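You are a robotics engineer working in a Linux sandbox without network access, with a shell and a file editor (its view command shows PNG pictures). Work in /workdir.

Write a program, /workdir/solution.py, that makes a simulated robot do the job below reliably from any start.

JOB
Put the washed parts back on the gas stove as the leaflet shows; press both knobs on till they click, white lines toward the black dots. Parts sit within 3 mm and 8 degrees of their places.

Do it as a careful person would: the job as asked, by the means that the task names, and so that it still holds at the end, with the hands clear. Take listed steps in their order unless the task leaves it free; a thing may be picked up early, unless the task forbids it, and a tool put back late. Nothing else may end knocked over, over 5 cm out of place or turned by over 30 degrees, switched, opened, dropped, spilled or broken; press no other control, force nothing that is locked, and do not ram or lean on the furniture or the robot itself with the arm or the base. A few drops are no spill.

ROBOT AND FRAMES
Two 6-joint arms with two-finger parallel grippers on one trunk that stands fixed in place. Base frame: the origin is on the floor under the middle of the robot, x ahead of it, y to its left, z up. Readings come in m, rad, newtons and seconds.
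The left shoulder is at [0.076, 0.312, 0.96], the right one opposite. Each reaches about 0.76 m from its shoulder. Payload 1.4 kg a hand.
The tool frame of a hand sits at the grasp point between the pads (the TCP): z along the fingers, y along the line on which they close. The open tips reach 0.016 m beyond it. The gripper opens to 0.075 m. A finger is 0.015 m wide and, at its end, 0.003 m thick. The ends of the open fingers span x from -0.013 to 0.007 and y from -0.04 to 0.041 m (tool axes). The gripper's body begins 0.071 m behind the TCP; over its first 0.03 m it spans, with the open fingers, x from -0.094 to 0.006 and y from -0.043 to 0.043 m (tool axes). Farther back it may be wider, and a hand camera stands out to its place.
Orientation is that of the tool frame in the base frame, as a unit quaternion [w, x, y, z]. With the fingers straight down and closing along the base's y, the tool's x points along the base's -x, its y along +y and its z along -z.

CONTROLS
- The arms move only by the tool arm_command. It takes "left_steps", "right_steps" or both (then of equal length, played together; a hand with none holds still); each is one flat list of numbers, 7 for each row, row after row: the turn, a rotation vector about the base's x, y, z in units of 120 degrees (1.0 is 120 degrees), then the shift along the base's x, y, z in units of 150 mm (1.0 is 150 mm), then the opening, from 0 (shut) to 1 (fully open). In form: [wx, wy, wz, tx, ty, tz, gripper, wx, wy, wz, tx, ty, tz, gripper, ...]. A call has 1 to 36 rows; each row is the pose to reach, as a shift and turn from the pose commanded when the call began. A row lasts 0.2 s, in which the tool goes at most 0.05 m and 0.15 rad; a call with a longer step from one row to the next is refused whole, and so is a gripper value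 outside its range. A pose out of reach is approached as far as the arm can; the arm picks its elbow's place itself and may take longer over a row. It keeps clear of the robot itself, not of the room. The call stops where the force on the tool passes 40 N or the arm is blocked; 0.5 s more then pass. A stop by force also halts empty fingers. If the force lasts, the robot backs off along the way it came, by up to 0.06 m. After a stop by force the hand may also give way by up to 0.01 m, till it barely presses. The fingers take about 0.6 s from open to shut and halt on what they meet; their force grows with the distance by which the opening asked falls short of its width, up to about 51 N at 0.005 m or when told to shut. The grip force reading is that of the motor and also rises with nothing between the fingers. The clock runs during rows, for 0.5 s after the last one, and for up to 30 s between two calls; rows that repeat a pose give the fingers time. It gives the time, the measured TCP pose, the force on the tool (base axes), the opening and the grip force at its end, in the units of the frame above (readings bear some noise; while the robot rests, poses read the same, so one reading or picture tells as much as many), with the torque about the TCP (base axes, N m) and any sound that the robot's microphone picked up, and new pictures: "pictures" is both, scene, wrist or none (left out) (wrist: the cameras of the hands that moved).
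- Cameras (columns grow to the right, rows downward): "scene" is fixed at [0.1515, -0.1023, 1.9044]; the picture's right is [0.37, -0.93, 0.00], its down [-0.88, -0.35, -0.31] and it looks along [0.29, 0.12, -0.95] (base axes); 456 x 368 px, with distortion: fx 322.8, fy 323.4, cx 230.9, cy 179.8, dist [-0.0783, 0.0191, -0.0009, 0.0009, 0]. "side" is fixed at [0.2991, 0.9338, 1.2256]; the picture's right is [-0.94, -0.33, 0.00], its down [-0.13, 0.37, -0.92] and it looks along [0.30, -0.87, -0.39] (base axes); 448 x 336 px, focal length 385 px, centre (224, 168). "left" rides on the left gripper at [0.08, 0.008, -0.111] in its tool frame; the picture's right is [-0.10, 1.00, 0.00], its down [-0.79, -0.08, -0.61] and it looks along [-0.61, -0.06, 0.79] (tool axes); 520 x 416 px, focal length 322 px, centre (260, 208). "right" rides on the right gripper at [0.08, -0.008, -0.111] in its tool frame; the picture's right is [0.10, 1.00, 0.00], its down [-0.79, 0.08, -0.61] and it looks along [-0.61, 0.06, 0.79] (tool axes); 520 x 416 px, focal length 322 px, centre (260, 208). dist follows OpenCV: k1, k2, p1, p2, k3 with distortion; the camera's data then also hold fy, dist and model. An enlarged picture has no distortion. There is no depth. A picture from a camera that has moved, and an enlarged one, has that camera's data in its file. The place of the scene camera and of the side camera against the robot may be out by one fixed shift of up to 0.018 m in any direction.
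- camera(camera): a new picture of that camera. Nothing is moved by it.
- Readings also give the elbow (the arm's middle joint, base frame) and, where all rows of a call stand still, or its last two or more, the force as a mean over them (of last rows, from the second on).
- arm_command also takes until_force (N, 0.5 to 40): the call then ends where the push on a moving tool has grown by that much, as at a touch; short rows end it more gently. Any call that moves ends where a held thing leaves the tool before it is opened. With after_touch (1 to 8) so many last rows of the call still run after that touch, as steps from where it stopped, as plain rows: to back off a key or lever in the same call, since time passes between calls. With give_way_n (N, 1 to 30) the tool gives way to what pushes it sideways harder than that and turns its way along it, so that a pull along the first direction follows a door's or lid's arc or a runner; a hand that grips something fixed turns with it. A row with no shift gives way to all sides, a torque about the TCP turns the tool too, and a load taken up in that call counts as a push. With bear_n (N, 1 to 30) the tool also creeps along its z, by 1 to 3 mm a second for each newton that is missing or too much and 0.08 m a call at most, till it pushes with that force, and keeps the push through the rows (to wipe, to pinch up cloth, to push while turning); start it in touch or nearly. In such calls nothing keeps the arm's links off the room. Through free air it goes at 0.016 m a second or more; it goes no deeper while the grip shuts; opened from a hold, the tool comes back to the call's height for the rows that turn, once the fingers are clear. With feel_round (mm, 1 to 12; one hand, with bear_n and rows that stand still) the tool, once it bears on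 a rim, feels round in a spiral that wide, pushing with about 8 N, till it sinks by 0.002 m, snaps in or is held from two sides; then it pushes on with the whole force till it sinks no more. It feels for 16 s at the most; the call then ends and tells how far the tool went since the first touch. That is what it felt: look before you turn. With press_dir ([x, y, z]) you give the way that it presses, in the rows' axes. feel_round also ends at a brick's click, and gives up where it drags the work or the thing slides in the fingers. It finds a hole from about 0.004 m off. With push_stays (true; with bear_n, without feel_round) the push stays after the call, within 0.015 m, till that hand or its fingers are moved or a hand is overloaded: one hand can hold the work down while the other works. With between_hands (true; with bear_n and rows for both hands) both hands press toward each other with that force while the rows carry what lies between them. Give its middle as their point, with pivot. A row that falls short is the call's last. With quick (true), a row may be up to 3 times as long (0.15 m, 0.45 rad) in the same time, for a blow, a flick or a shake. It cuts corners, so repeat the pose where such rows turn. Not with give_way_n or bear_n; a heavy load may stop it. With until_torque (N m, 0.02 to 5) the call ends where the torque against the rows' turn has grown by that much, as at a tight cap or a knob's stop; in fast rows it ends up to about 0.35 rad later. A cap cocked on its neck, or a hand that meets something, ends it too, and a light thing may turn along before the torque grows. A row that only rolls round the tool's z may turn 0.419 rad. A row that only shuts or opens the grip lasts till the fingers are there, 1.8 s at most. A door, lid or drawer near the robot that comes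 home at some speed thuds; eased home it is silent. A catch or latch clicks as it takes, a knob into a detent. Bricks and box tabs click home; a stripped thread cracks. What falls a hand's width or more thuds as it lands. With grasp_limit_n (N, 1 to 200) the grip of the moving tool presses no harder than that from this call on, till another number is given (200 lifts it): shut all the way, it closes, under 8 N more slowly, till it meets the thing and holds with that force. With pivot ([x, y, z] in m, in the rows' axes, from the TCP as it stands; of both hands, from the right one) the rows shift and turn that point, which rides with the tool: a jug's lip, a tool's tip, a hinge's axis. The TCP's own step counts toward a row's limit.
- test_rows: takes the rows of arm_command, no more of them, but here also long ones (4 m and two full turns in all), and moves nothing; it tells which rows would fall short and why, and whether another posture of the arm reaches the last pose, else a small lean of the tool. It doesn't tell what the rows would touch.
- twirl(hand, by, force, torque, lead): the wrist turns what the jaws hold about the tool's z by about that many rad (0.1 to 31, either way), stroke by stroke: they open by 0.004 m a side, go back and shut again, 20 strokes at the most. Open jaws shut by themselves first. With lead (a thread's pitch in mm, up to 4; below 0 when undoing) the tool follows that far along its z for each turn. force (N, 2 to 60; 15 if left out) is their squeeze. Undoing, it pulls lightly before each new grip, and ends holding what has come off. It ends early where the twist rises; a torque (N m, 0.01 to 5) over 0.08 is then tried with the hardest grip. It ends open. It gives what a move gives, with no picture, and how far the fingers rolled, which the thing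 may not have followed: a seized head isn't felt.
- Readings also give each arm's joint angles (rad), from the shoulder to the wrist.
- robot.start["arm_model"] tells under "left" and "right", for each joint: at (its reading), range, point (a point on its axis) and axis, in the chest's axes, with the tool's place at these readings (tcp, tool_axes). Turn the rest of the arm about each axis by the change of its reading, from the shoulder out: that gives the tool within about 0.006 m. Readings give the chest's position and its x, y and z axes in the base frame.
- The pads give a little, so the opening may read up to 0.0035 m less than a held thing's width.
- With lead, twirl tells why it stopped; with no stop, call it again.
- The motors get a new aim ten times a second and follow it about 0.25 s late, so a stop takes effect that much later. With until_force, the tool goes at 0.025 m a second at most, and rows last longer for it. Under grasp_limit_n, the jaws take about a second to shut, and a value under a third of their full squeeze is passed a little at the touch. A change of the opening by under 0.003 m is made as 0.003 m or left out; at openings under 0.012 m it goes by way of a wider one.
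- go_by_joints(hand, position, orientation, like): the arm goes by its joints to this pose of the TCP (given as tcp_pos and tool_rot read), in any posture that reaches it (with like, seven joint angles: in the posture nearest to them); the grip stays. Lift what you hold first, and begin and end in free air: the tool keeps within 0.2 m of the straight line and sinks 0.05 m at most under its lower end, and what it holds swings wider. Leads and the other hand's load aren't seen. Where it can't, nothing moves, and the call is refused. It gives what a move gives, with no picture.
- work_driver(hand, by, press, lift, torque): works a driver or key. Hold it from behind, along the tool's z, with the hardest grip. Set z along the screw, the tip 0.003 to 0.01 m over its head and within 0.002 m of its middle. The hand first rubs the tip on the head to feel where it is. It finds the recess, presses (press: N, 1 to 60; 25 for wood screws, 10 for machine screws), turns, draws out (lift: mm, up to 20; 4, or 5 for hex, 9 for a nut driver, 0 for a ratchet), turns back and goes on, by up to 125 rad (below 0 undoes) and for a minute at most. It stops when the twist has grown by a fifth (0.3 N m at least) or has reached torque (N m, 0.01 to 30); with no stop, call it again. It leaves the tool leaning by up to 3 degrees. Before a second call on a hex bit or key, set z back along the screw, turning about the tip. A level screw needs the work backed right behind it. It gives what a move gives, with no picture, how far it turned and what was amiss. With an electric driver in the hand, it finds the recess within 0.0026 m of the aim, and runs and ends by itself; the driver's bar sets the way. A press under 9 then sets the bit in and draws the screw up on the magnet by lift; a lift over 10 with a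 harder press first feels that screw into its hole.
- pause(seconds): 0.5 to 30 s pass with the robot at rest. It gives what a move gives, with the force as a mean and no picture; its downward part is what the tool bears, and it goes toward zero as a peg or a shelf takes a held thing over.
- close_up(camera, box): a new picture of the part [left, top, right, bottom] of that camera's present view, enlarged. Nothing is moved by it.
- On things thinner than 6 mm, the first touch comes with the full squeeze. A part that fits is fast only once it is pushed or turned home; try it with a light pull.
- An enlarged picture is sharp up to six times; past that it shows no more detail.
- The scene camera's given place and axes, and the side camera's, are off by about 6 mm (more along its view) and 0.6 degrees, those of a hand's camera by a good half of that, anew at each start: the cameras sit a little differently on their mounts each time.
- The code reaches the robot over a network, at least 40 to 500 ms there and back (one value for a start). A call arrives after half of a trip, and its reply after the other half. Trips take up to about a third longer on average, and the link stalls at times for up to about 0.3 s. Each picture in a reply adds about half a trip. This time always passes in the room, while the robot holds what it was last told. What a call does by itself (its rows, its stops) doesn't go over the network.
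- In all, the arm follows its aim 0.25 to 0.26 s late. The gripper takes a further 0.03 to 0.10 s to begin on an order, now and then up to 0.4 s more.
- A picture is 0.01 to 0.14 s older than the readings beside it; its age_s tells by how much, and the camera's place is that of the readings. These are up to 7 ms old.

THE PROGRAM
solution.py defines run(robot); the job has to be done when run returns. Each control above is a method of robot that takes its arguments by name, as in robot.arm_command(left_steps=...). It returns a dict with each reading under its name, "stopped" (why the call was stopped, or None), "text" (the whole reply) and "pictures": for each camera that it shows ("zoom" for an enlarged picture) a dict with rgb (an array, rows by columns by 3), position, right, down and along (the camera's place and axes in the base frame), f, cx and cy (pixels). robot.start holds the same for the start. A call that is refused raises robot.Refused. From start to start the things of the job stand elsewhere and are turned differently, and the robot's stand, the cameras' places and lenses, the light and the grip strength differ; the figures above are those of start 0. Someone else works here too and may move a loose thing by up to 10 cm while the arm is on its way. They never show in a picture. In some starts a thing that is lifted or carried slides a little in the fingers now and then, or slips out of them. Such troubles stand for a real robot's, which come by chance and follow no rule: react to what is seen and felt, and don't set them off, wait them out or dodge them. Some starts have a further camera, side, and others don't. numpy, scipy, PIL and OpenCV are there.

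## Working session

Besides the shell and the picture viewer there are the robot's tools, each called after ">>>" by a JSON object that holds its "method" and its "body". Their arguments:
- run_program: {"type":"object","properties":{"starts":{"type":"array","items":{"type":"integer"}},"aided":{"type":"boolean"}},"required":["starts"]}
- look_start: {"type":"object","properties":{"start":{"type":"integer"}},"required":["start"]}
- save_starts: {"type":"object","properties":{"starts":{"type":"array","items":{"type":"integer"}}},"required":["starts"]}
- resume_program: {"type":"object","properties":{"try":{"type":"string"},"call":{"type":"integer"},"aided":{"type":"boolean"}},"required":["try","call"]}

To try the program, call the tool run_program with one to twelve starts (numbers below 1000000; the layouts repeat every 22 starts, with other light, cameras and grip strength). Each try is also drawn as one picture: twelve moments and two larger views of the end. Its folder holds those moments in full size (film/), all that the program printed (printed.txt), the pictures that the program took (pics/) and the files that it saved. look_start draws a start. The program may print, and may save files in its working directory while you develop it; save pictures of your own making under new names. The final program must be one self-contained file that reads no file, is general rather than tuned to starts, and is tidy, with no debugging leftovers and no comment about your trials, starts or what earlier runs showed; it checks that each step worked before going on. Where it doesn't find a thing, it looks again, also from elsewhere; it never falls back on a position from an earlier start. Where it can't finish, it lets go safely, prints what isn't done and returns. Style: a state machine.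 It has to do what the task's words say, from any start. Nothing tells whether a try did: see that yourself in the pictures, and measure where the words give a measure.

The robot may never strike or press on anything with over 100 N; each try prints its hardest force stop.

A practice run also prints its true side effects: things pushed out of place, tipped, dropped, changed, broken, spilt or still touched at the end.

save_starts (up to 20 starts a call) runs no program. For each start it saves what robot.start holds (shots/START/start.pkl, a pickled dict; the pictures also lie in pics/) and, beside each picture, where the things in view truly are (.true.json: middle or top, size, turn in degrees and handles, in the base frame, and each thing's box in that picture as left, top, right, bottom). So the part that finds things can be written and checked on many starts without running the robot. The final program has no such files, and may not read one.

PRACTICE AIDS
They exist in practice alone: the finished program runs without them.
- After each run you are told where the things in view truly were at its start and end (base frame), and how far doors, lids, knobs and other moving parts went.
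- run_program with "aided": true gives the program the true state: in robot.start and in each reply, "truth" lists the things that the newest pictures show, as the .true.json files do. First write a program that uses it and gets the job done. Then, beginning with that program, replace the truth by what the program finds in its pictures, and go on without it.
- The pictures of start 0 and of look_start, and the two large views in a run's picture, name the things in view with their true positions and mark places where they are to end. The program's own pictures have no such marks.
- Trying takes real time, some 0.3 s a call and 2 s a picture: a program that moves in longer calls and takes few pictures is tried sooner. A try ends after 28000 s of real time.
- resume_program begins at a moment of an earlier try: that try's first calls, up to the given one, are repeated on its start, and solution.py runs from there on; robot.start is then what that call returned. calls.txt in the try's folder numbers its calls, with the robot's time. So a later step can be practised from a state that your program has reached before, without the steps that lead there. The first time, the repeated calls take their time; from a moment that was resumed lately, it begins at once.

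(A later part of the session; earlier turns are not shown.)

```bash
cd /workdir && wc -l src/*.py && ls runs | tail -30
```

```text
   102 src/a_head.py
   130 src/b_shape.py
   221 src/c_models.py
   211 src/d_vision.py
    54 src/e_terrain.py
   330 src/f_arm.py
   281 src/g_find.py
   275 src/h_plan.py
   495 src/i_task.py
  2099 total
017_start28
017_start32
017_start35
017_start36
017_start37
017_start38
017_start5
018_start22
019_start22
020_start22
020_start36
020_start39
020_start40
020_start41
020_start42
020_start44
020_start45
020_start46
020_start47
020_start48
020_start49
021_start0
021_start1
021_start10
021_start11
021_start2
021_start3
021_start4
021_start5
021_start7
```

```bash
cd /workdir && cat src/a_head.py src/b_shape.py src/c_models.py
```

```text
"""Put the washed parts back on a two-burner gas stove, in the order of its leaflet."""
import itertools
from dataclasses import dataclass, field
from functools import cached_property, lru_cache

import cv2
import numpy as np
from scipy.spatial import ConvexHull, cKDTree
from scipy.spatial.transform import Rotation

cv2.setNumThreads(1)

MM = 0.001
DEG = np.pi / 180
UP = np.array([0.0, 0.0, 1.0])


# ---------------------------------------------------------------- poses (4 x 4 matrices)

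def pose(position=(0, 0, 0), rotation=None):
    T = np.eye(4)
    T[:3, 3] = position
    if rotation is not None:
        T[:3, :3] = rotation
    return T


def turn(vector):
    return cv2.Rodrigues(np.asarray(vector, float))[0]


def turn_of(R):
    return Rotation.from_matrix(R[:3, :3]).as_rotvec()


def about_z(angle):
    return turn([0, 0, angle])


def inverse(T):
    return pose(-T[:3, :3].T @ T[:3, 3], T[:3, :3].T)


def apply(T, points):
    """Points carried by a pose, or by each pose of a stack."""
    origin = T[:3, 3] if T.ndim == 2 else T[:, None, :3, 3]
    return np.asarray(points) @ np.swapaxes(T[..., :3, :3], -1, -2) + origin


def nudged(T, step):
    """T shifted by step[:3] and turned by step[3:] about its own origin, in world axes."""
    moved = shifted(T, step[..., :3])
    moved[..., :3, :3] = Rotation.from_rotvec(step[..., 3:]).as_matrix() @ T[..., :3, :3]
    return moved


def shifted(T, shift):
    moved = T.copy()
    moved[..., :3, 3] += shift
    return moved


def blend(A, B, share):
    return nudged(A, share * difference(B, A))


def difference(A, B):
    """The step that nudges B into A."""
    return np.r_[A[:3, 3] - B[:3, 3], turn_of(A[:3, :3] @ B[:3, :3].T)]


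def wrap(angle, period=2 * np.pi):
    return (angle + period / 2) % period - period / 2


def yaw_of(T):
    return np.arctan2(T[1, 0] - T[0, 1], T[0, 0] + T[1, 1])


def tilt_of(T):
    return np.arccos(np.clip(T[2, 2], -1, 1))


def length(vector):
    return float(np.linalg.norm(vector))


def flat_distance(a, b):
    return length(a[:2] - b[:2])


def lever(offset):
    """Turns a small step about one point into the same step about a point at this offset."""
    matrix = np.eye(6)
    matrix[:3, 3:] = np.cross(np.eye(3), offset).T
    return matrix


def spread(xy, z, tilt, yaw):
    """Standard deviations of a pose, from millimetres and degrees."""
    return np.array([xy * MM, xy * MM, z * MM, tilt * DEG, tilt * DEG, yaw * DEG])


# ---------------------------------------------------------------- shapes

def lattice(xs, ys, levels, step=1.5):
    """Points that fill a rectangle at each of the levels."""
    xs, ys = (np.linspace(a, b, int(np.ceil((b - a) / step)) + 1) for a, b in (xs, ys))
    return np.stack(np.meshgrid(xs, ys, levels), -1).reshape(-1, 3)


class Shape:
    """A rigid thing as edges to look for and solids that hide them. Built in millimetres."""

    def __init__(self, step=2.0):
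        self.step = step
        self.points = np.zeros((0, 3))
        self.tangents = np.zeros((0, 3))
        self.faces = np.zeros((0, 3))
        self.walls = []
        self.fillets = []
        self.cylinders = []
        self.hulls = []

    def _add(self, points, tangents):
        self.points = np.vstack([self.points, points * MM])
        self.tangents = np.vstack([self.tangents, tangents])

    def ring(self, radius, z, at=(0, 0), step=None):
        count = max(16, int(2 * np.pi * radius / (step or self.step)))
        a = np.arange(count) * 2 * np.pi / count
        c, s = np.cos(a), np.sin(a)
        self._add(np.c_[at[0] + radius * c, at[1] + radius * s, z + 0 * a], np.c_[-s, c, 0 * a])

    def line(self, start, end, step=None):
        start, run = np.array(start, float), np.subtract(end, start)
        count = max(2, int(length(run) / (step or self.step)))
        shares = (np.arange(count)[:, None] + 0.5) / count
        self._add(start + shares * run, np.tile(run / length(run), (count, 1)))

    def outline(self, corners, step=None):
        for start, end in zip(corners, corners[1:] + corners[:1]):
            self.line(start, end, step)

    def cylinder(self, radius, low, high, at=(0, 0), rims="both", step=None):
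        self.cylinders.append(np.r_[np.array([*at, radius, low, high]) * MM, 1])
        self.walls.append((np.array(at) * MM, radius * MM,
                           np.linspace(low, high, max(4, int((high - low) / (step or self.step)) + 2))[1:-1] * MM))
        for z in {"both": (low, high), "top": (high,), "bottom": (low,)}[rims]:
            self.ring(radius, z, at, step)
        spots = lattice((-radius, radius), (-radius, radius), (low, high))
        spots = spots[np.hypot(spots[:, 0], spots[:, 1]) <= radius]
        self.faces = np.vstack([self.faces, (spots + (*at, 0)) * MM])

    def disc(self, radius, low, high, bevel):
        self.cylinder(radius, low, high - bevel)
        self.cylinder(radius - bevel, high - bevel, high, rims="top")
        self.walls.pop()

    def bore(self, radius, low, high, at=(0, 0)):
        self.cylinders.append(np.r_[np.array([*at, radius, low, high]) * MM, -1])

    def hull(self, corners):
        planes = ConvexHull(np.array(corners) * MM).equations
        self.hulls.append(np.unique(planes.round(7), axis=0))

    def box(self, xs, ys, zs, quarter=0, edges="xyz"):
        R = about_z(quarter * np.pi / 2)
        corners = [np.array(c) for c in itertools.product(xs, ys, zs)]
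        self.hull([R @ c for c in corners])
        self.faces = np.vstack([self.faces, lattice(xs, ys, zs) @ R.T * MM])
        for a, b in itertools.combinations(corners, 2):
            along = np.flatnonzero(a != b)
            if len(along) == 1 and "xyz"[along[0]] in edges:
                self.line(R @ a, R @ b)

    def rounded_box(self, xs, ys, zs, radius):
        core = Shape(self.step)
        core.box(*((low + radius, high - radius) for low, high in (xs, ys, zs)))
        self.fillets.append((core.points, core.tangents, radius * MM))
        self.box(*((low + 0.35 * radius, high - 0.35 * radius) for low, high in (xs, ys, zs)), edges="")

    @cached_property
    def cloud(self):
        """Points all over the shape, closely spaced."""
        return np.vstack([self.points, self.faces])

    @cached_property
    def sparse_cloud(self):
        return self.cloud[np.unique(np.round(self.cloud / (8 * MM)), axis=0, return_index=True)[1]]

    def edges(self, eye):
        """Edge points and their tangents that can be seen from the eye, in the shape's frame."""
        points, tangents = [self.points], [self.tangents]
        for at, radius, heights in self.walls:
            away = eye[:2] - at
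            if length(away) > 1.5 * radius:
                for side in (-1, 1):
                    a = np.arctan2(away[1], away[0]) + side * np.arccos(radius / length(away))
                    points.append(np.c_[np.tile(at + radius * np.array([np.cos(a), np.sin(a)]), (len(heights), 1)), heights])
                    tangents.append(np.tile(UP, (len(heights), 1)))
        for core, along, radius in self.fillets:
            across = np.cross(along, eye - core)
            for normals in (side * across / np.linalg.norm(across, axis=1)[:, None] for side in (-1, 1)):
                outermost = np.sum(normals * core, 1) > (normals @ core.T).max(1) - 0.05 * MM
                points.append((core + radius * normals)[outermost])
                tangents.append(along[outermost])
        points, tangents = np.vstack(points), np.vstack(tangents)
        clear = ~self.hides(points, eye, margin=-0.12 * MM)
        return points[clear], tangents[clear]

    def hides(self, points, eye, margin=0.0):
        """Which points lie inside or behind the solids, grown by the margin."""
        rays = eye - points
        reach = np.linalg.norm(rays, axis=1)
        rays = rays / reach[:, None] + 1e-9
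        through = np.zeros(len(points))
        for x, y, radius, low, high, sign in self.cylinders:
            levels = (np.array([[low - margin], [high + margin]]) - points[:, 2]) / rays[:, 2]
            flat = points[:, :2] - (x, y)
            a = np.sum(rays[:, :2] ** 2, 1)
            b = np.sum(flat * rays[:, :2], 1) / a
            half = np.sqrt(np.maximum(b * b - (np.sum(flat ** 2, 1) - (radius + sign * margin) ** 2) / a, 0))
            enter = np.maximum(np.maximum(levels.min(0), -b - half), 0)
            through += sign * np.maximum(np.minimum(np.minimum(levels.max(0), half - b), reach) - enter, 0)
        for planes in self.hulls:
            rate = rays @ planes[:, :3].T
            cross = (margin - planes[:, 3] - points @ planes[:, :3].T) / rate
            enter = np.maximum(np.where(rate < 0, cross, 0).max(1), 0)
            through += np.maximum(np.minimum(np.where(rate > 0, cross, np.inf).min(1), reach) - enter, 0)
        return through > 0.05 * MM

# ---------------------------------------------------------------- the stove, its parts and the hand
# The stove's frame lies on its top between the burners, with x toward the back.
# A part's frame has the stove's axes when the part is in its place.

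TABLE_HEIGHT = 0.74
STOVE_HEIGHT = 69.5 * MM
BOARD_HEIGHT = 12 * MM
PLATE = [(-160, -190, 0), (100, -190, 0), (100, 190, 0), (-160, 190, 0)]
BOARD = [(-165, -105, 0), (165, -105, 0), (165, 105, 0), (-165, 105, 0)]
SOCKET = [(-48, 27, 8), (-8, 27, 8), (-8, 67, 8), (-48, 67, 8)]
BURNER_Y, STEM_X, FOOT = 92, -122, 68


def stove_shape():
    shape = Shape(3)
    shape.outline(PLATE, 6)
    for y, pin_x in ((BURNER_Y, -42), (-BURNER_Y, -34)):
        for i, j in itertools.product((-1, 1), repeat=2):
            shape.ring(5.25, 0, (i * FOOT, y + j * FOOT))
        shape.ring(57.5, 0, (0, y), 5)
        for radius, z, x, dy in ((12.65, 0, 0, 0), (4.4, 0, -95, 0), (12.5, 0.5, STEM_X, 0),
                                 (3.6, 0, -112.2, 26.2), (2.7, 0, -133.6, 25.3)):
            shape.ring(radius, z, (x, y + dy))
        shape.cylinder(2.5, 0, 24, (pin_x, y), "top", 2)
        shape.cylinder(2.75, 0.5, 15, (STEM_X, y), "top", 2)
    return shape


def board_shape():
    shape = Shape(6)
    for a, b in zip(np.array(BOARD), np.roll(BOARD, -1, 0)):
        shape.line(a + 0.07 * (b - a), b + 0.07 * (a - b))
    shape.outline(SOCKET, 3)
    return shape


def body_shape(radius, bare=False):
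    shape = Shape(1.5)
    shape.cylinder(12.3, -20.6, 0.4, rims="bottom")
    shape.disc(radius, 0.4, 9, 0.5)
    shape.cylinder(12.5, 9, 17.1)
    shape.bore(8.67, 9, 17.1)
    shape.ring(11.57, 18)
    shape.ring(8.67, 18)
    if not bare:
        shape.box((-radius - 17.1, -radius + 1.2), (-7.9, 7.9), (0.4, 5))
        shape.ring(3.85, 5, (-radius - 9.2, 0))
    return shape


def crown_shape(radius):
    shape = Shape(1.5)
    shape.disc(radius, 0.35, 16, 0.47)
    shape.bore(13.1, 0.35, 16)
    for bore, z in ((13.1, 0.35), (13.1, 15.53), (13.57, 16)):
        shape.ring(bore, z)
    return shape


def cap_shape(radius):
    shape = Shape(1.5)
    shape.cylinder(radius - 0.45, 0, 6.5)
    shape.cylinder(11.9, -5.8, 0, rims="bottom")
    return shape


def knob_shape(bare=False):
    shape = Shape(1.2)
    shape.disc(18, 0.4, 9, 0.5)
    for ends in ((-17.43, -5.1), (5.1, 17.43)):
        shape.box(ends, (-5.41, 5.41), (9, 14.95))
    shape.rounded_box((-17.43, 17.43), (-5.41, 5.41), (14.95, 23.82), 1.77)
    if not bare:
        shape.outline([(0.8, -2.35, 24.3), (16.7, -2.35, 24.3), (16.7, 2.35, 24.3), (0.8, 2.35, 24.3)])
    return shape


def support_shape():
    shape = Shape(4)
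    for quarter in range(4):
        shape.box((FOOT - 3.7, FOOT + 3.7), (-FOOT - 3.7, FOOT + 3.7), (14.1, 22), quarter, "y")
        shape.box((62.45, 71.45), (-2.66, 2.66), (22, 58), quarter, "z")
        shape.box((34.35, 71.45), (-2.66, 2.66), (48, 58), quarter)
        shape.cylinder(4.67, 1.2, 14.1, about_z(quarter * np.pi / 2)[:2, :2] @ [FOOT, FOOT], "bottom", 2)
    return shape


@lru_cache(64)
def finger_edges(opening):
    """The edges of both fingers that the hand's camera sees, in the tool frame."""
    corners = np.array([(-9.0, 0.2, 13.9), (-58.2, 3.3, -38.6), (3.8, 1.0, 19.1), (4.2, 3.6, 18.8),
                        (4.1, 4.8, 12.7), (4.2, 8.6, -9.3), (4.4, 26.7, -53.0)])
    shape = Shape()
    for side in (-1, 1):
        placed = (corners + (0, opening / 2, 0)) * (1, side, 1)
        for a, b, step in ((0, 1, 2.4), (0, 2, 2.2), (2, 3, 0.6), (3, 4, 1.0), (4, 5, 1.4), (5, 6, 2.0)):
            shape.line(placed[a], placed[b], step)
    return shape


FINGER_SECTIONS = np.array([  # z, x from and to, thickness
    (16, -8, 7, 3), (6, -14, 7, 5), (-10, -31, 7, 9), (-39, -58, 7, 20), (-71, -88, 7, 30)])


@lru_cache(64)
def hand_screen(opening):
    """The solids of a hand that hide things from its own camera."""
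    shape = Shape()
    for side in (-1, 1):
        shape.hull([(x, side * (opening / 2 + y), z + 2)
                    for z, x0, x1, thickness in FINGER_SECTIONS for x in (x0, x1) for y in (0, thickness)])
    shape.hull(list(itertools.product((-94, 6), (-55, 55), (-110, -60))))
    return shape


@lru_cache(64)
def hand_cloud(opening):
    """Points on the underside of a hand, its camera included, that could touch something."""
    points = []
    for z in (16, 13, 10, 6, 1, -4, -10, -17, -24, -31, -39, -49, -60, -71):
        x0, x1, thickness = (np.interp(-z, -FINGER_SECTIONS[:, 0], FINGER_SECTIONS[:, k]) for k in (1, 2, 3))
        for side in (-1, 1):
            points += [(x, side * (opening / 2 + y), z) for x in np.linspace(x0, x1, 4) for y in (0.5, thickness)]
    body = lattice((-94, 6), (-45, 45), (-71, -86, -101, -125, -150, -175), 15)
    points += list(body[(body[:, 2] == -71) | np.isin(body[:, 0], (-94, 6)) | (abs(body[:, 1]) == 45)])
    points += list(lattice((72, 98), (-20, 20), (-100, -130), 14))
    points += list(lattice((20, 60), (-15, 15), (-112,), 15))
    return np.array(points) * MM


def either_way(*twists):
    return tuple((sign * roll, sign * skew) for roll, skew in twists for sign in (1, -1))


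@dataclass(frozen=True)
class Grip:
    """A family of ways to hold a part, in millimetres and degrees."""
    spot: tuple                 # where the fingers go, with x along the hand's heading
    width: float
    opening: float
    headings: tuple = tuple(range(0, 360, 10))
    cost: float = 0.0
    twists: tuple = ()          # rolls and skews of the open hand that the part follows as the jaws shut
    by_tips: bool = True        # the lowest corner of the tips goes to the spot, else the pads' middle
    from_below: bool = False    # for a part that lies overturned; the spot is overturned with it

    def tool(self, heading, lean, twist=(0, 0)):
        """The tool's pose in the part's frame."""
        R = turn([0, -lean * DEG, 0]) @ np.diag([-1.0, 1.0, -1.0])
        point = np.zeros(3)
        if self.by_tips:
            point = R @ (np.clip(0.17 * lean, -8, 7), 0, 16 - 0.2 * max(abs(lean) - 70, 0))
            point[2] = min((R @ (x, 0, 16))[2] for x in (-8, 7))
        side = about_z(heading * DEG) @ turn([np.pi * self.from_below, 0, 0])
        return pose(rotation=side) @ pose(np.array(self.spot) * MM, turn([twist[0] * DEG, 0, twist[1] * DEG])) @ pose(-point * MM, R)


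@dataclass(frozen=True, eq=False)
class Kind:
    name: str
    shape: Shape
    core: Shape                 # the shape without what tells its yaw
    radius: float
    period: float               # the turn after which it looks the same; 0 if it is round
    grips: tuple
    seat: tuple                 # its place against its burner's middle
    entry: float                # how far above its place it first touches
    least_merit: float          # what a fit has to reach to be more than chance
    lean: float = 45            # the hand's lean, in degrees, beyond which it grows hard to put on
    sweep: float = 0.0          # how far short of its hole it is set down, to be slid forward into it

    @cached_property
    def middle(self):
        return UP * (self.shape.cloud[:, 2].min() + self.shape.cloud[:, 2].max()) / 2

    def shown_by(self, fit):
        return fit.score > 0.43 and fit.merit > self.least_merit


def body_kind(size, radius):
    past_tab = tuple((end + turned) % 360 for end in (0, 180) for turned in range(-40, 41, 10))
    grips = (Grip((0, 0, 10.4), 25, 40),
             Grip((0, 0, 2), 2 * radius, min(75, 2 * radius + 14), past_tab, 1.0),
             Grip((0, 0, -10), 2 * radius, min(75, 2 * radius + 14), past_tab, from_below=True),
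             Grip((0, 0, 4), 24.6, 40, from_below=True))
    return Kind(f"{size} burner body", body_shape(radius), body_shape(radius, True), (radius + 17) * MM, 2 * np.pi,
                grips, (0, 0, 0), 21 * MM, 52)


def crown_kind(size, radius):
    shape = crown_shape(radius)
    grips = (Grip((0, 0, 3), 2 * radius, min(75, 2 * radius + 18)),
             Grip((0, 0, 7), 2 * radius, 2 * radius + 10, cost=0.6, twists=either_way((8, 0))),
             Grip((0, 0, -13), 2 * radius, 2 * radius + 12, from_below=True))
    return Kind(f"{size} burner crown", shape, shape, radius * MM, 0, grips, (0, 0, 9 * MM), 9 * MM, 42)


def cap_kind(size, radius):
    shape = cap_shape(radius)
    grips = (Grip((0, 0, -2.5), 2 * radius - 1, min(75, 2 * radius + 18)),
             Grip((0, 0, -0.5), 2 * radius - 1, 2 * radius + 10, cost=0.6),
             Grip((0, 0, -6.5), 2 * radius - 1, 2 * radius + 12, from_below=True))
    return Kind(f"{size} burner cap", shape, shape, radius * MM, 0, grips, (0, 0, 25 * MM), 6 * MM, 26, sweep=3.2 * MM)


BODIES = body_kind("large", 33), body_kind("small", 25)
CROWNS = crown_kind("large", 29), crown_kind("small", 21)
CAPS = cap_kind("large", 30), cap_kind("small", 22)
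SUPPORT = Kind("pan support", support_shape(), support_shape(), 100 * MM, np.pi / 2,
               (Grip((-64, 0, 51), 6.5, 30, (0, 90, 180, 270), twists=either_way((0, 10), (0, 20), (0, 30)), by_tips=False),),
               (0, 0, -7.8 * MM), 8 * MM, 140, lean=70)
KNOB = Kind("gas knob", knob_shape(), knob_shape(True), 18 * MM, 2 * np.pi,
            (Grip((0, 0, 10.9), 11.2, 26, (0, 180), twists=either_way((0, 15), (0, 30), (15, 0), (30, 0))),
             Grip((0, 0, 11.5), 35, 48, (90, 270), 0.3, either_way((0, 12), (12, 0))),
             Grip((0, 0, 3), 36, 50, cost=1.2),
             Grip((0, 0, 4.5), 36, 44, cost=2.0),
             Grip((0, 0, -11), 36, 48, from_below=True)),
            (STEM_X * MM, 0, 2 * MM), 13 * MM, 30, lean=33)
LEAFLET = BODIES, CROWNS, CAPS, (SUPPORT, SUPPORT), (KNOB, KNOB)    # each step: left burner, right burner
STOVE, BOARD_EDGES = stove_shape(), board_shape()
```

```bash
cd /workdir && cat src/d_vision.py src/e_terrain.py
```

```text
# ---------------------------------------------------------------- seeing

COLOUR_MIX = np.array([[1, 1, 1], [2.2, 0, -2.2], [-1.2, 2.4, -1.2]], np.float32) / 3


class View:
    """One picture, its camera's pose in the world, and what stands in front of the camera."""

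    def __init__(self, picture, correction=np.eye(4), screens=()):
        u, _, v = np.linalg.svd(np.stack([picture["right"], picture["down"], picture["along"]], 1))
        self.reported = pose(picture["position"], u @ v)
        self.camera = correction @ self.reported
        self.focal = picture["f"]
        self.centre = np.array([picture["cx"], picture["cy"]]) - 0.5
        self.rgb = np.asarray(picture["rgb"])
        self.size = np.array(self.rgb.shape[1::-1])
        self.screens = list(screens)
        self._slopes = {}
        self._fields = {}

    @property
    def eye(self):
        return self.camera[:3, 3]

    def project(self, points):
        local = (points - self.eye) @ self.camera[:3, :3]
        return self.focal * local[..., :2] / np.maximum(local[..., 2:], 0.01) + self.centre

    def ray(self, pixel):
        direction = self.camera[:3, :3] @ np.r_[(pixel - self.centre) / self.focal, 1]
        return direction / length(direction)

    def on_level(self, pixel, z):
        ray = self.ray(pixel)
        return self.eye + ray * (z - self.eye[2]) / ray[2]

    def inside(self, pixels, border=3):
        return np.all((pixels > border) & (pixels < self.size - 1 - border), -1)

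    def scale(self, point):
        """Pixels per metre at a point."""
        return self.focal / max((point - self.eye) @ self.camera[:3, 2], 0.03)

    def colours(self, points):
        """The logarithm of the picture's colour at each point."""
        pixels = self.project(points).astype(np.float32)
        return np.log(cv2.remap(self.rgb, pixels[None], None, cv2.INTER_LINEAR)[0] + 25.0)

    def slopes(self, blur):
        """Colour gradients along the columns and the rows, scaled by the picture's own grain."""
        if blur not in self._slopes:
            colours = cv2.GaussianBlur(np.log(self.rgb + np.float32(25)) @ COLOUR_MIX.T, (0, 0), blur)
            du, dv = (cv2.Sobel(colours, -1, *order) / 8 for order in ((1, 0), (0, 1)))
            grain = np.median(np.sqrt(np.sum(du[::3, ::3] ** 2 + dv[::3, ::3] ** 2, 2)))
            unit = 2.0 * grain + 0.006 / blur
            self._slopes[blur] = du / unit, dv / unit
        return self._slopes[blur]

    def field(self, shrink):
        """Edge directions as doubled angles, smoothed and thinned out by a whole factor."""
        if shrink not in self._fields:
            du, dv = self.slopes(1.0 if shrink < 3 else 1.6)
            uu, vv, uv = np.sum(du * du, 2), np.sum(dv * dv, 2), np.sum(du * dv, 2)
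            directions = np.dstack([uu - vv, 2 * uv]) / (uu + vv + 2.0)[..., None]
            smooth = cv2.GaussianBlur(directions, (0, 0), 0.7 * shrink)
            self._fields[shrink] = np.ascontiguousarray(smooth[::shrink, ::shrink]) * max(1.0, 0.45 * shrink)
        return self._fields[shrink]

    def visible_edges(self, shape, T):
        """A shape's edge points and tangents, in its own frame, that this picture should show."""
        points, tangents = shape.edges(apply(inverse(T), self.eye))
        world = apply(T, points)
        keep = self.inside(self.project(world)) & ((world - self.eye) @ self.camera[:3, 2] > 0.03)
        for screen, place, margin in self.screens:
            back = inverse(place)
            keep[keep] = ~screen.hides(apply(back, world[keep]), apply(back, self.eye), margin)
        return points[keep], tangents[keep]

    def trace(self, T, points, tangents):
        """Pixels of edge points and the edges' normals there."""
        pixels = self.project(apply(T, points))
        run = self.project(apply(T, points + 0.1 * MM * tangents)) - pixels
        return pixels, np.c_[-run[:, 1], run[:, 0]] / (np.linalg.norm(run, axis=1)[:, None] + 1e-12)

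    def profiles(self, pixels, normals, offsets, blur):
        """How strong an edge of the right direction is at each offset along each normal."""
        spots = (pixels[:, None] + offsets[:, None] * normals[:, None]).astype(np.float32)
        du, dv = (cv2.remap(s, spots, None, cv2.INTER_LINEAR) for s in self.slopes(blur))
        nu, nv = normals[:, 0, None, None], normals[:, 1, None, None]
        across, along = np.sum((du * nu + dv * nv) ** 2, 2), np.sum((dv * nu - du * nv) ** 2, 2)
        return np.sqrt(np.maximum(across - 3 * along, 0))

    def nearest_edges(self, pixels, normals, window):
        """Offset to the most likely edge along each normal, and the faith in it from 0 to 1."""
        stride = max(0.75, window / 8)
        offsets = np.arange(-int(window / stride) - 2, int(window / stride) + 3) * stride
        strength = self.profiles(pixels, normals, offsets, 1.0 if window < 12 else 1.6)
        before, middle, after = strength[:, :-2], strength[:, 1:-1], strength[:, 2:]
        peaks = (middle > before) & (middle >= after)
        exact = offsets[1:-1] + stride * np.where(peaks, 0.5 * (after - before) / (2 * middle - before - after + 1e-9), 0)
        faith = peaks * middle ** 2 / (middle ** 2 + 1.5) * np.exp(-2.0 * (exact / window) ** 2)
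        best = np.arange(len(pixels)), np.argmax(faith * (middle + 1e-6) ** 0.25, 1)
        return exact[best], faith[best]


@dataclass
class Fit:
    pose: np.ndarray
    score: float = 0.0          # share of the expected edges that are really there
    merit: float = 0.0          # millimetres of edge explained, less a toll for all that is expected
    information: np.ndarray = field(default_factory=lambda: np.zeros((6, 6)))
    toll: float = 0.0           # for what is known to speak against it

    @property
    def credit(self):
        """The merit, less the toll and another for lying aslant, which loose parts seldom do."""
        return self.merit - self.toll - 12 * np.sin(tilt_of(self.pose))

    @property
    def covariance(self):
        return np.linalg.inv(self.information + np.diag(spread(50, 50, 30, 30) ** -2))


def refine(shape, start, views, sigma, prior=None, window=3 * MM, rounds=9):
    """Pull a shape's edges onto the pictures' edges, held to the prior pose by sigma."""
    T, prior = start, start if prior is None else prior
    stiffness = np.diag(sigma ** -2.0) if sigma.ndim == 1 else np.linalg.inv(sigma)
    for index in range(rounds):
        if index % 3 == 0:
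            samples = [view.visible_edges(shape, T) for view in views]
        information, pull, seen = np.zeros((6, 6)), np.zeros(6), []
        for view, (points, tangents) in zip(views, samples):
            if len(points) < 8:
                continue
            scale = view.scale(apply(T, points.mean(0)))
            finest = max(1.6, 0.45 * MM * scale)
            widest = max(finest, window * scale)
            width = widest * (finest / widest) ** min(1.0, index / max(rounds - 3, 1))
            pixels, normals = view.trace(T, points, tangents)
            offsets, faith = view.nearest_edges(pixels, normals, width)
            world = apply(T, points)
            local = (world - view.eye) @ view.camera[:3, :3]
            rate = np.c_[normals, -np.sum(normals * local[:, :2], 1) / local[:, 2]] * view.focal / local[:, 2:]
            rate = rate @ view.camera[:3, :3].T
            jacobian = np.c_[rate, np.cross(world - T[:3, 3], rate)]
            weights = faith / (0.3 * width) ** 2 * min(1.0, 60 / len(points))
            information += jacobian.T @ (weights[:, None] * jacobian)
            pull += jacobian.T @ (weights * offsets)
            seen.append((pixels / (scale * MM), faith))
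        if not seen:
            return Fit(T)
        T = nudged(T, np.linalg.solve(information + stiffness, pull + stiffness @ difference(prior, T)))
    shares = np.concatenate([edge_shares(spots) for spots, _ in seen])
    faith = np.concatenate([faith for _, faith in seen])
    return Fit(T, float(faith.mean()), float(shares @ (faith - 0.3)), information)


def edge_shares(spots, blur=1.3):
    """The length of edge that each spot stands for, where edges that coincide count once."""
    pairs = cKDTree(spots).query_pairs(3 * blur, output_type="ndarray")
    nearness = np.exp(-0.5 * np.sum((spots[pairs[:, 0]] - spots[pairs[:, 1]]) ** 2, 1) / blur ** 2)
    return blur * np.sqrt(2 * np.pi) / (1 + np.bincount(pairs.ravel(), np.repeat(nearness, 2), len(spots)))


def best_fit(shape, starts, views, sigma, window, prior=None):
    fits = [refine(shape, T, views, sigma, prior, window) for T in starts]
    return max(fits, key=lambda fit: fit.merit, default=Fit(np.eye(4)))


def polish(shape, fit, views, sigma, hop, tries, prior=None):
    """Shake a fit out of a near miss: restart it from random poses that look much the same."""
    for step in np.random.default_rng(0).normal(size=(tries, 6)) * hop:
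        start = nudged(fit.pose, step)
        for _, shift in best_shifts(shape, start, views[0], 3 * hop[0], 1.2 * MM):
            other = refine(shape, swung(start, views[0], shift), views, sigma, prior, 2 * MM)
            fit = other if other.merit > fit.merit else fit
    return fit


def best_shifts(shape, T, view, reach, cell, count=1):
    """Slide a shape's outline over a picture: the best (score, pixel shift) pairs."""
    points, tangents = view.visible_edges(shape, T)
    if len(points) < 12:
        return []
    scale = view.scale(apply(T, points.mean(0)))
    shrink = int(np.clip(round(cell * scale), 1, 12))
    pixels, normals = view.trace(T, points, tangents)
    cells = np.round(pixels / shrink).astype(int)
    low = cells.min(0)
    stencil = np.zeros((*(cells.max(0) - low + 1)[::-1], 2), np.float32)
    doubled = np.c_[normals[:, 0] ** 2 - normals[:, 1] ** 2, 2 * normals[:, 0] * normals[:, 1]]
    np.add.at(stencil, (cells[:, 1] - low[1], cells[:, 0] - low[0]), doubled / len(cells))
    radius = min(int(reach * scale / shrink) + 1, int(view.size[0] / shrink))
    padded = cv2.copyMakeBorder(view.field(shrink), *[radius] * 4, cv2.BORDER_CONSTANT)
    area = padded[low[1]:low[1] + stencil.shape[0] + 2 * radius, low[0]:low[0] + stencil.shape[1] + 2 * radius]
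    scores = cv2.matchTemplate(area, stencil, cv2.TM_CCORR)
    found = []
    for _ in range(count):
        _, score, _, at = cv2.minMaxLoc(scores)
        found.append((score, (np.array(at) - radius) * shrink))
        cv2.circle(scores, at, 4, -1.0, -1)
    return found


def swung(T, view, shift):
    """A pose turned about the camera so that its picture moves by the pixel shift."""
    pixel = np.clip(view.project(T[:3, 3]), 0, view.size)
    R = turn(np.cross(view.ray(pixel), view.ray(pixel + shift)))
    return pose(view.eye - R @ view.eye, R) @ T

# ---------------------------------------------------------------- room to move

class Terrain:
    """A map of heights over the table, for finding how near points come to anything on it."""
    CELL = 2 * MM
    CORNER = np.array([0.1, -0.9])
    SIZE = (500, 900)
    RADII = np.array([0, 1, 2, 3, 5, 8, 12])

    def __init__(self, level):
        self.heights = np.full(self.SIZE, level, np.float32)

    def cells(self, points):
        index = np.rint((points[..., :2] - self.CORNER) / self.CELL).astype(int)
        return np.clip(index[..., 0], 0, self.SIZE[0] - 1), np.clip(index[..., 1], 0, self.SIZE[1] - 1)

    def add_slab(self, corners):
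        mask = np.zeros(self.SIZE, np.uint8)
        cv2.fillConvexPoly(mask, np.stack(self.cells(corners)[::-1], 1).astype(np.int32), 1)
        np.maximum(self.heights, corners[:, 2].max(), out=self.heights, where=mask > 0)

    def add_cloud(self, points):
        np.maximum.at(self.heights, self.cells(points), points[:, 2])

    @cached_property
    def grown(self):
        """The heights with everything made wider by each of the radii."""
        return np.dstack([cv2.dilate(self.heights, cv2.getStructuringElement(cv2.MORPH_ELLIPSE, (2 * r + 1,) * 2))
                          for r in self.RADII])

    @cached_property
    def shrunk(self):
        return cv2.erode(self.heights, np.ones((7, 7), np.uint8))

    def clearance(self, points):
        """The least distance to the terrain over each set of points; below zero if inside it."""
        above = points[..., 2:] - self.grown[self.cells(points)]
        return np.maximum(above, np.where(self.RADII > 0, (self.RADII - 0.5) * self.CELL, -1)).min((-1, -2))

    def lift(self, points):
        """How far each set of points has to rise to be over all that is near it."""
        return (self.grown[(*self.cells(points), -1)] - points[..., 2]).max(-1)

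    def clearance_below(self, points):
        return float((points[:, 2] - self.grown[(*self.cells(points), 1)]).min())

    def drop(self, points):
        """How far the points can fall, edges of the terrain not counted."""
        return float((points[:, 2] - self.shrunk[self.cells(points)]).min())

    def under(self, point):
        return point - UP * self.drop(point[None])
```

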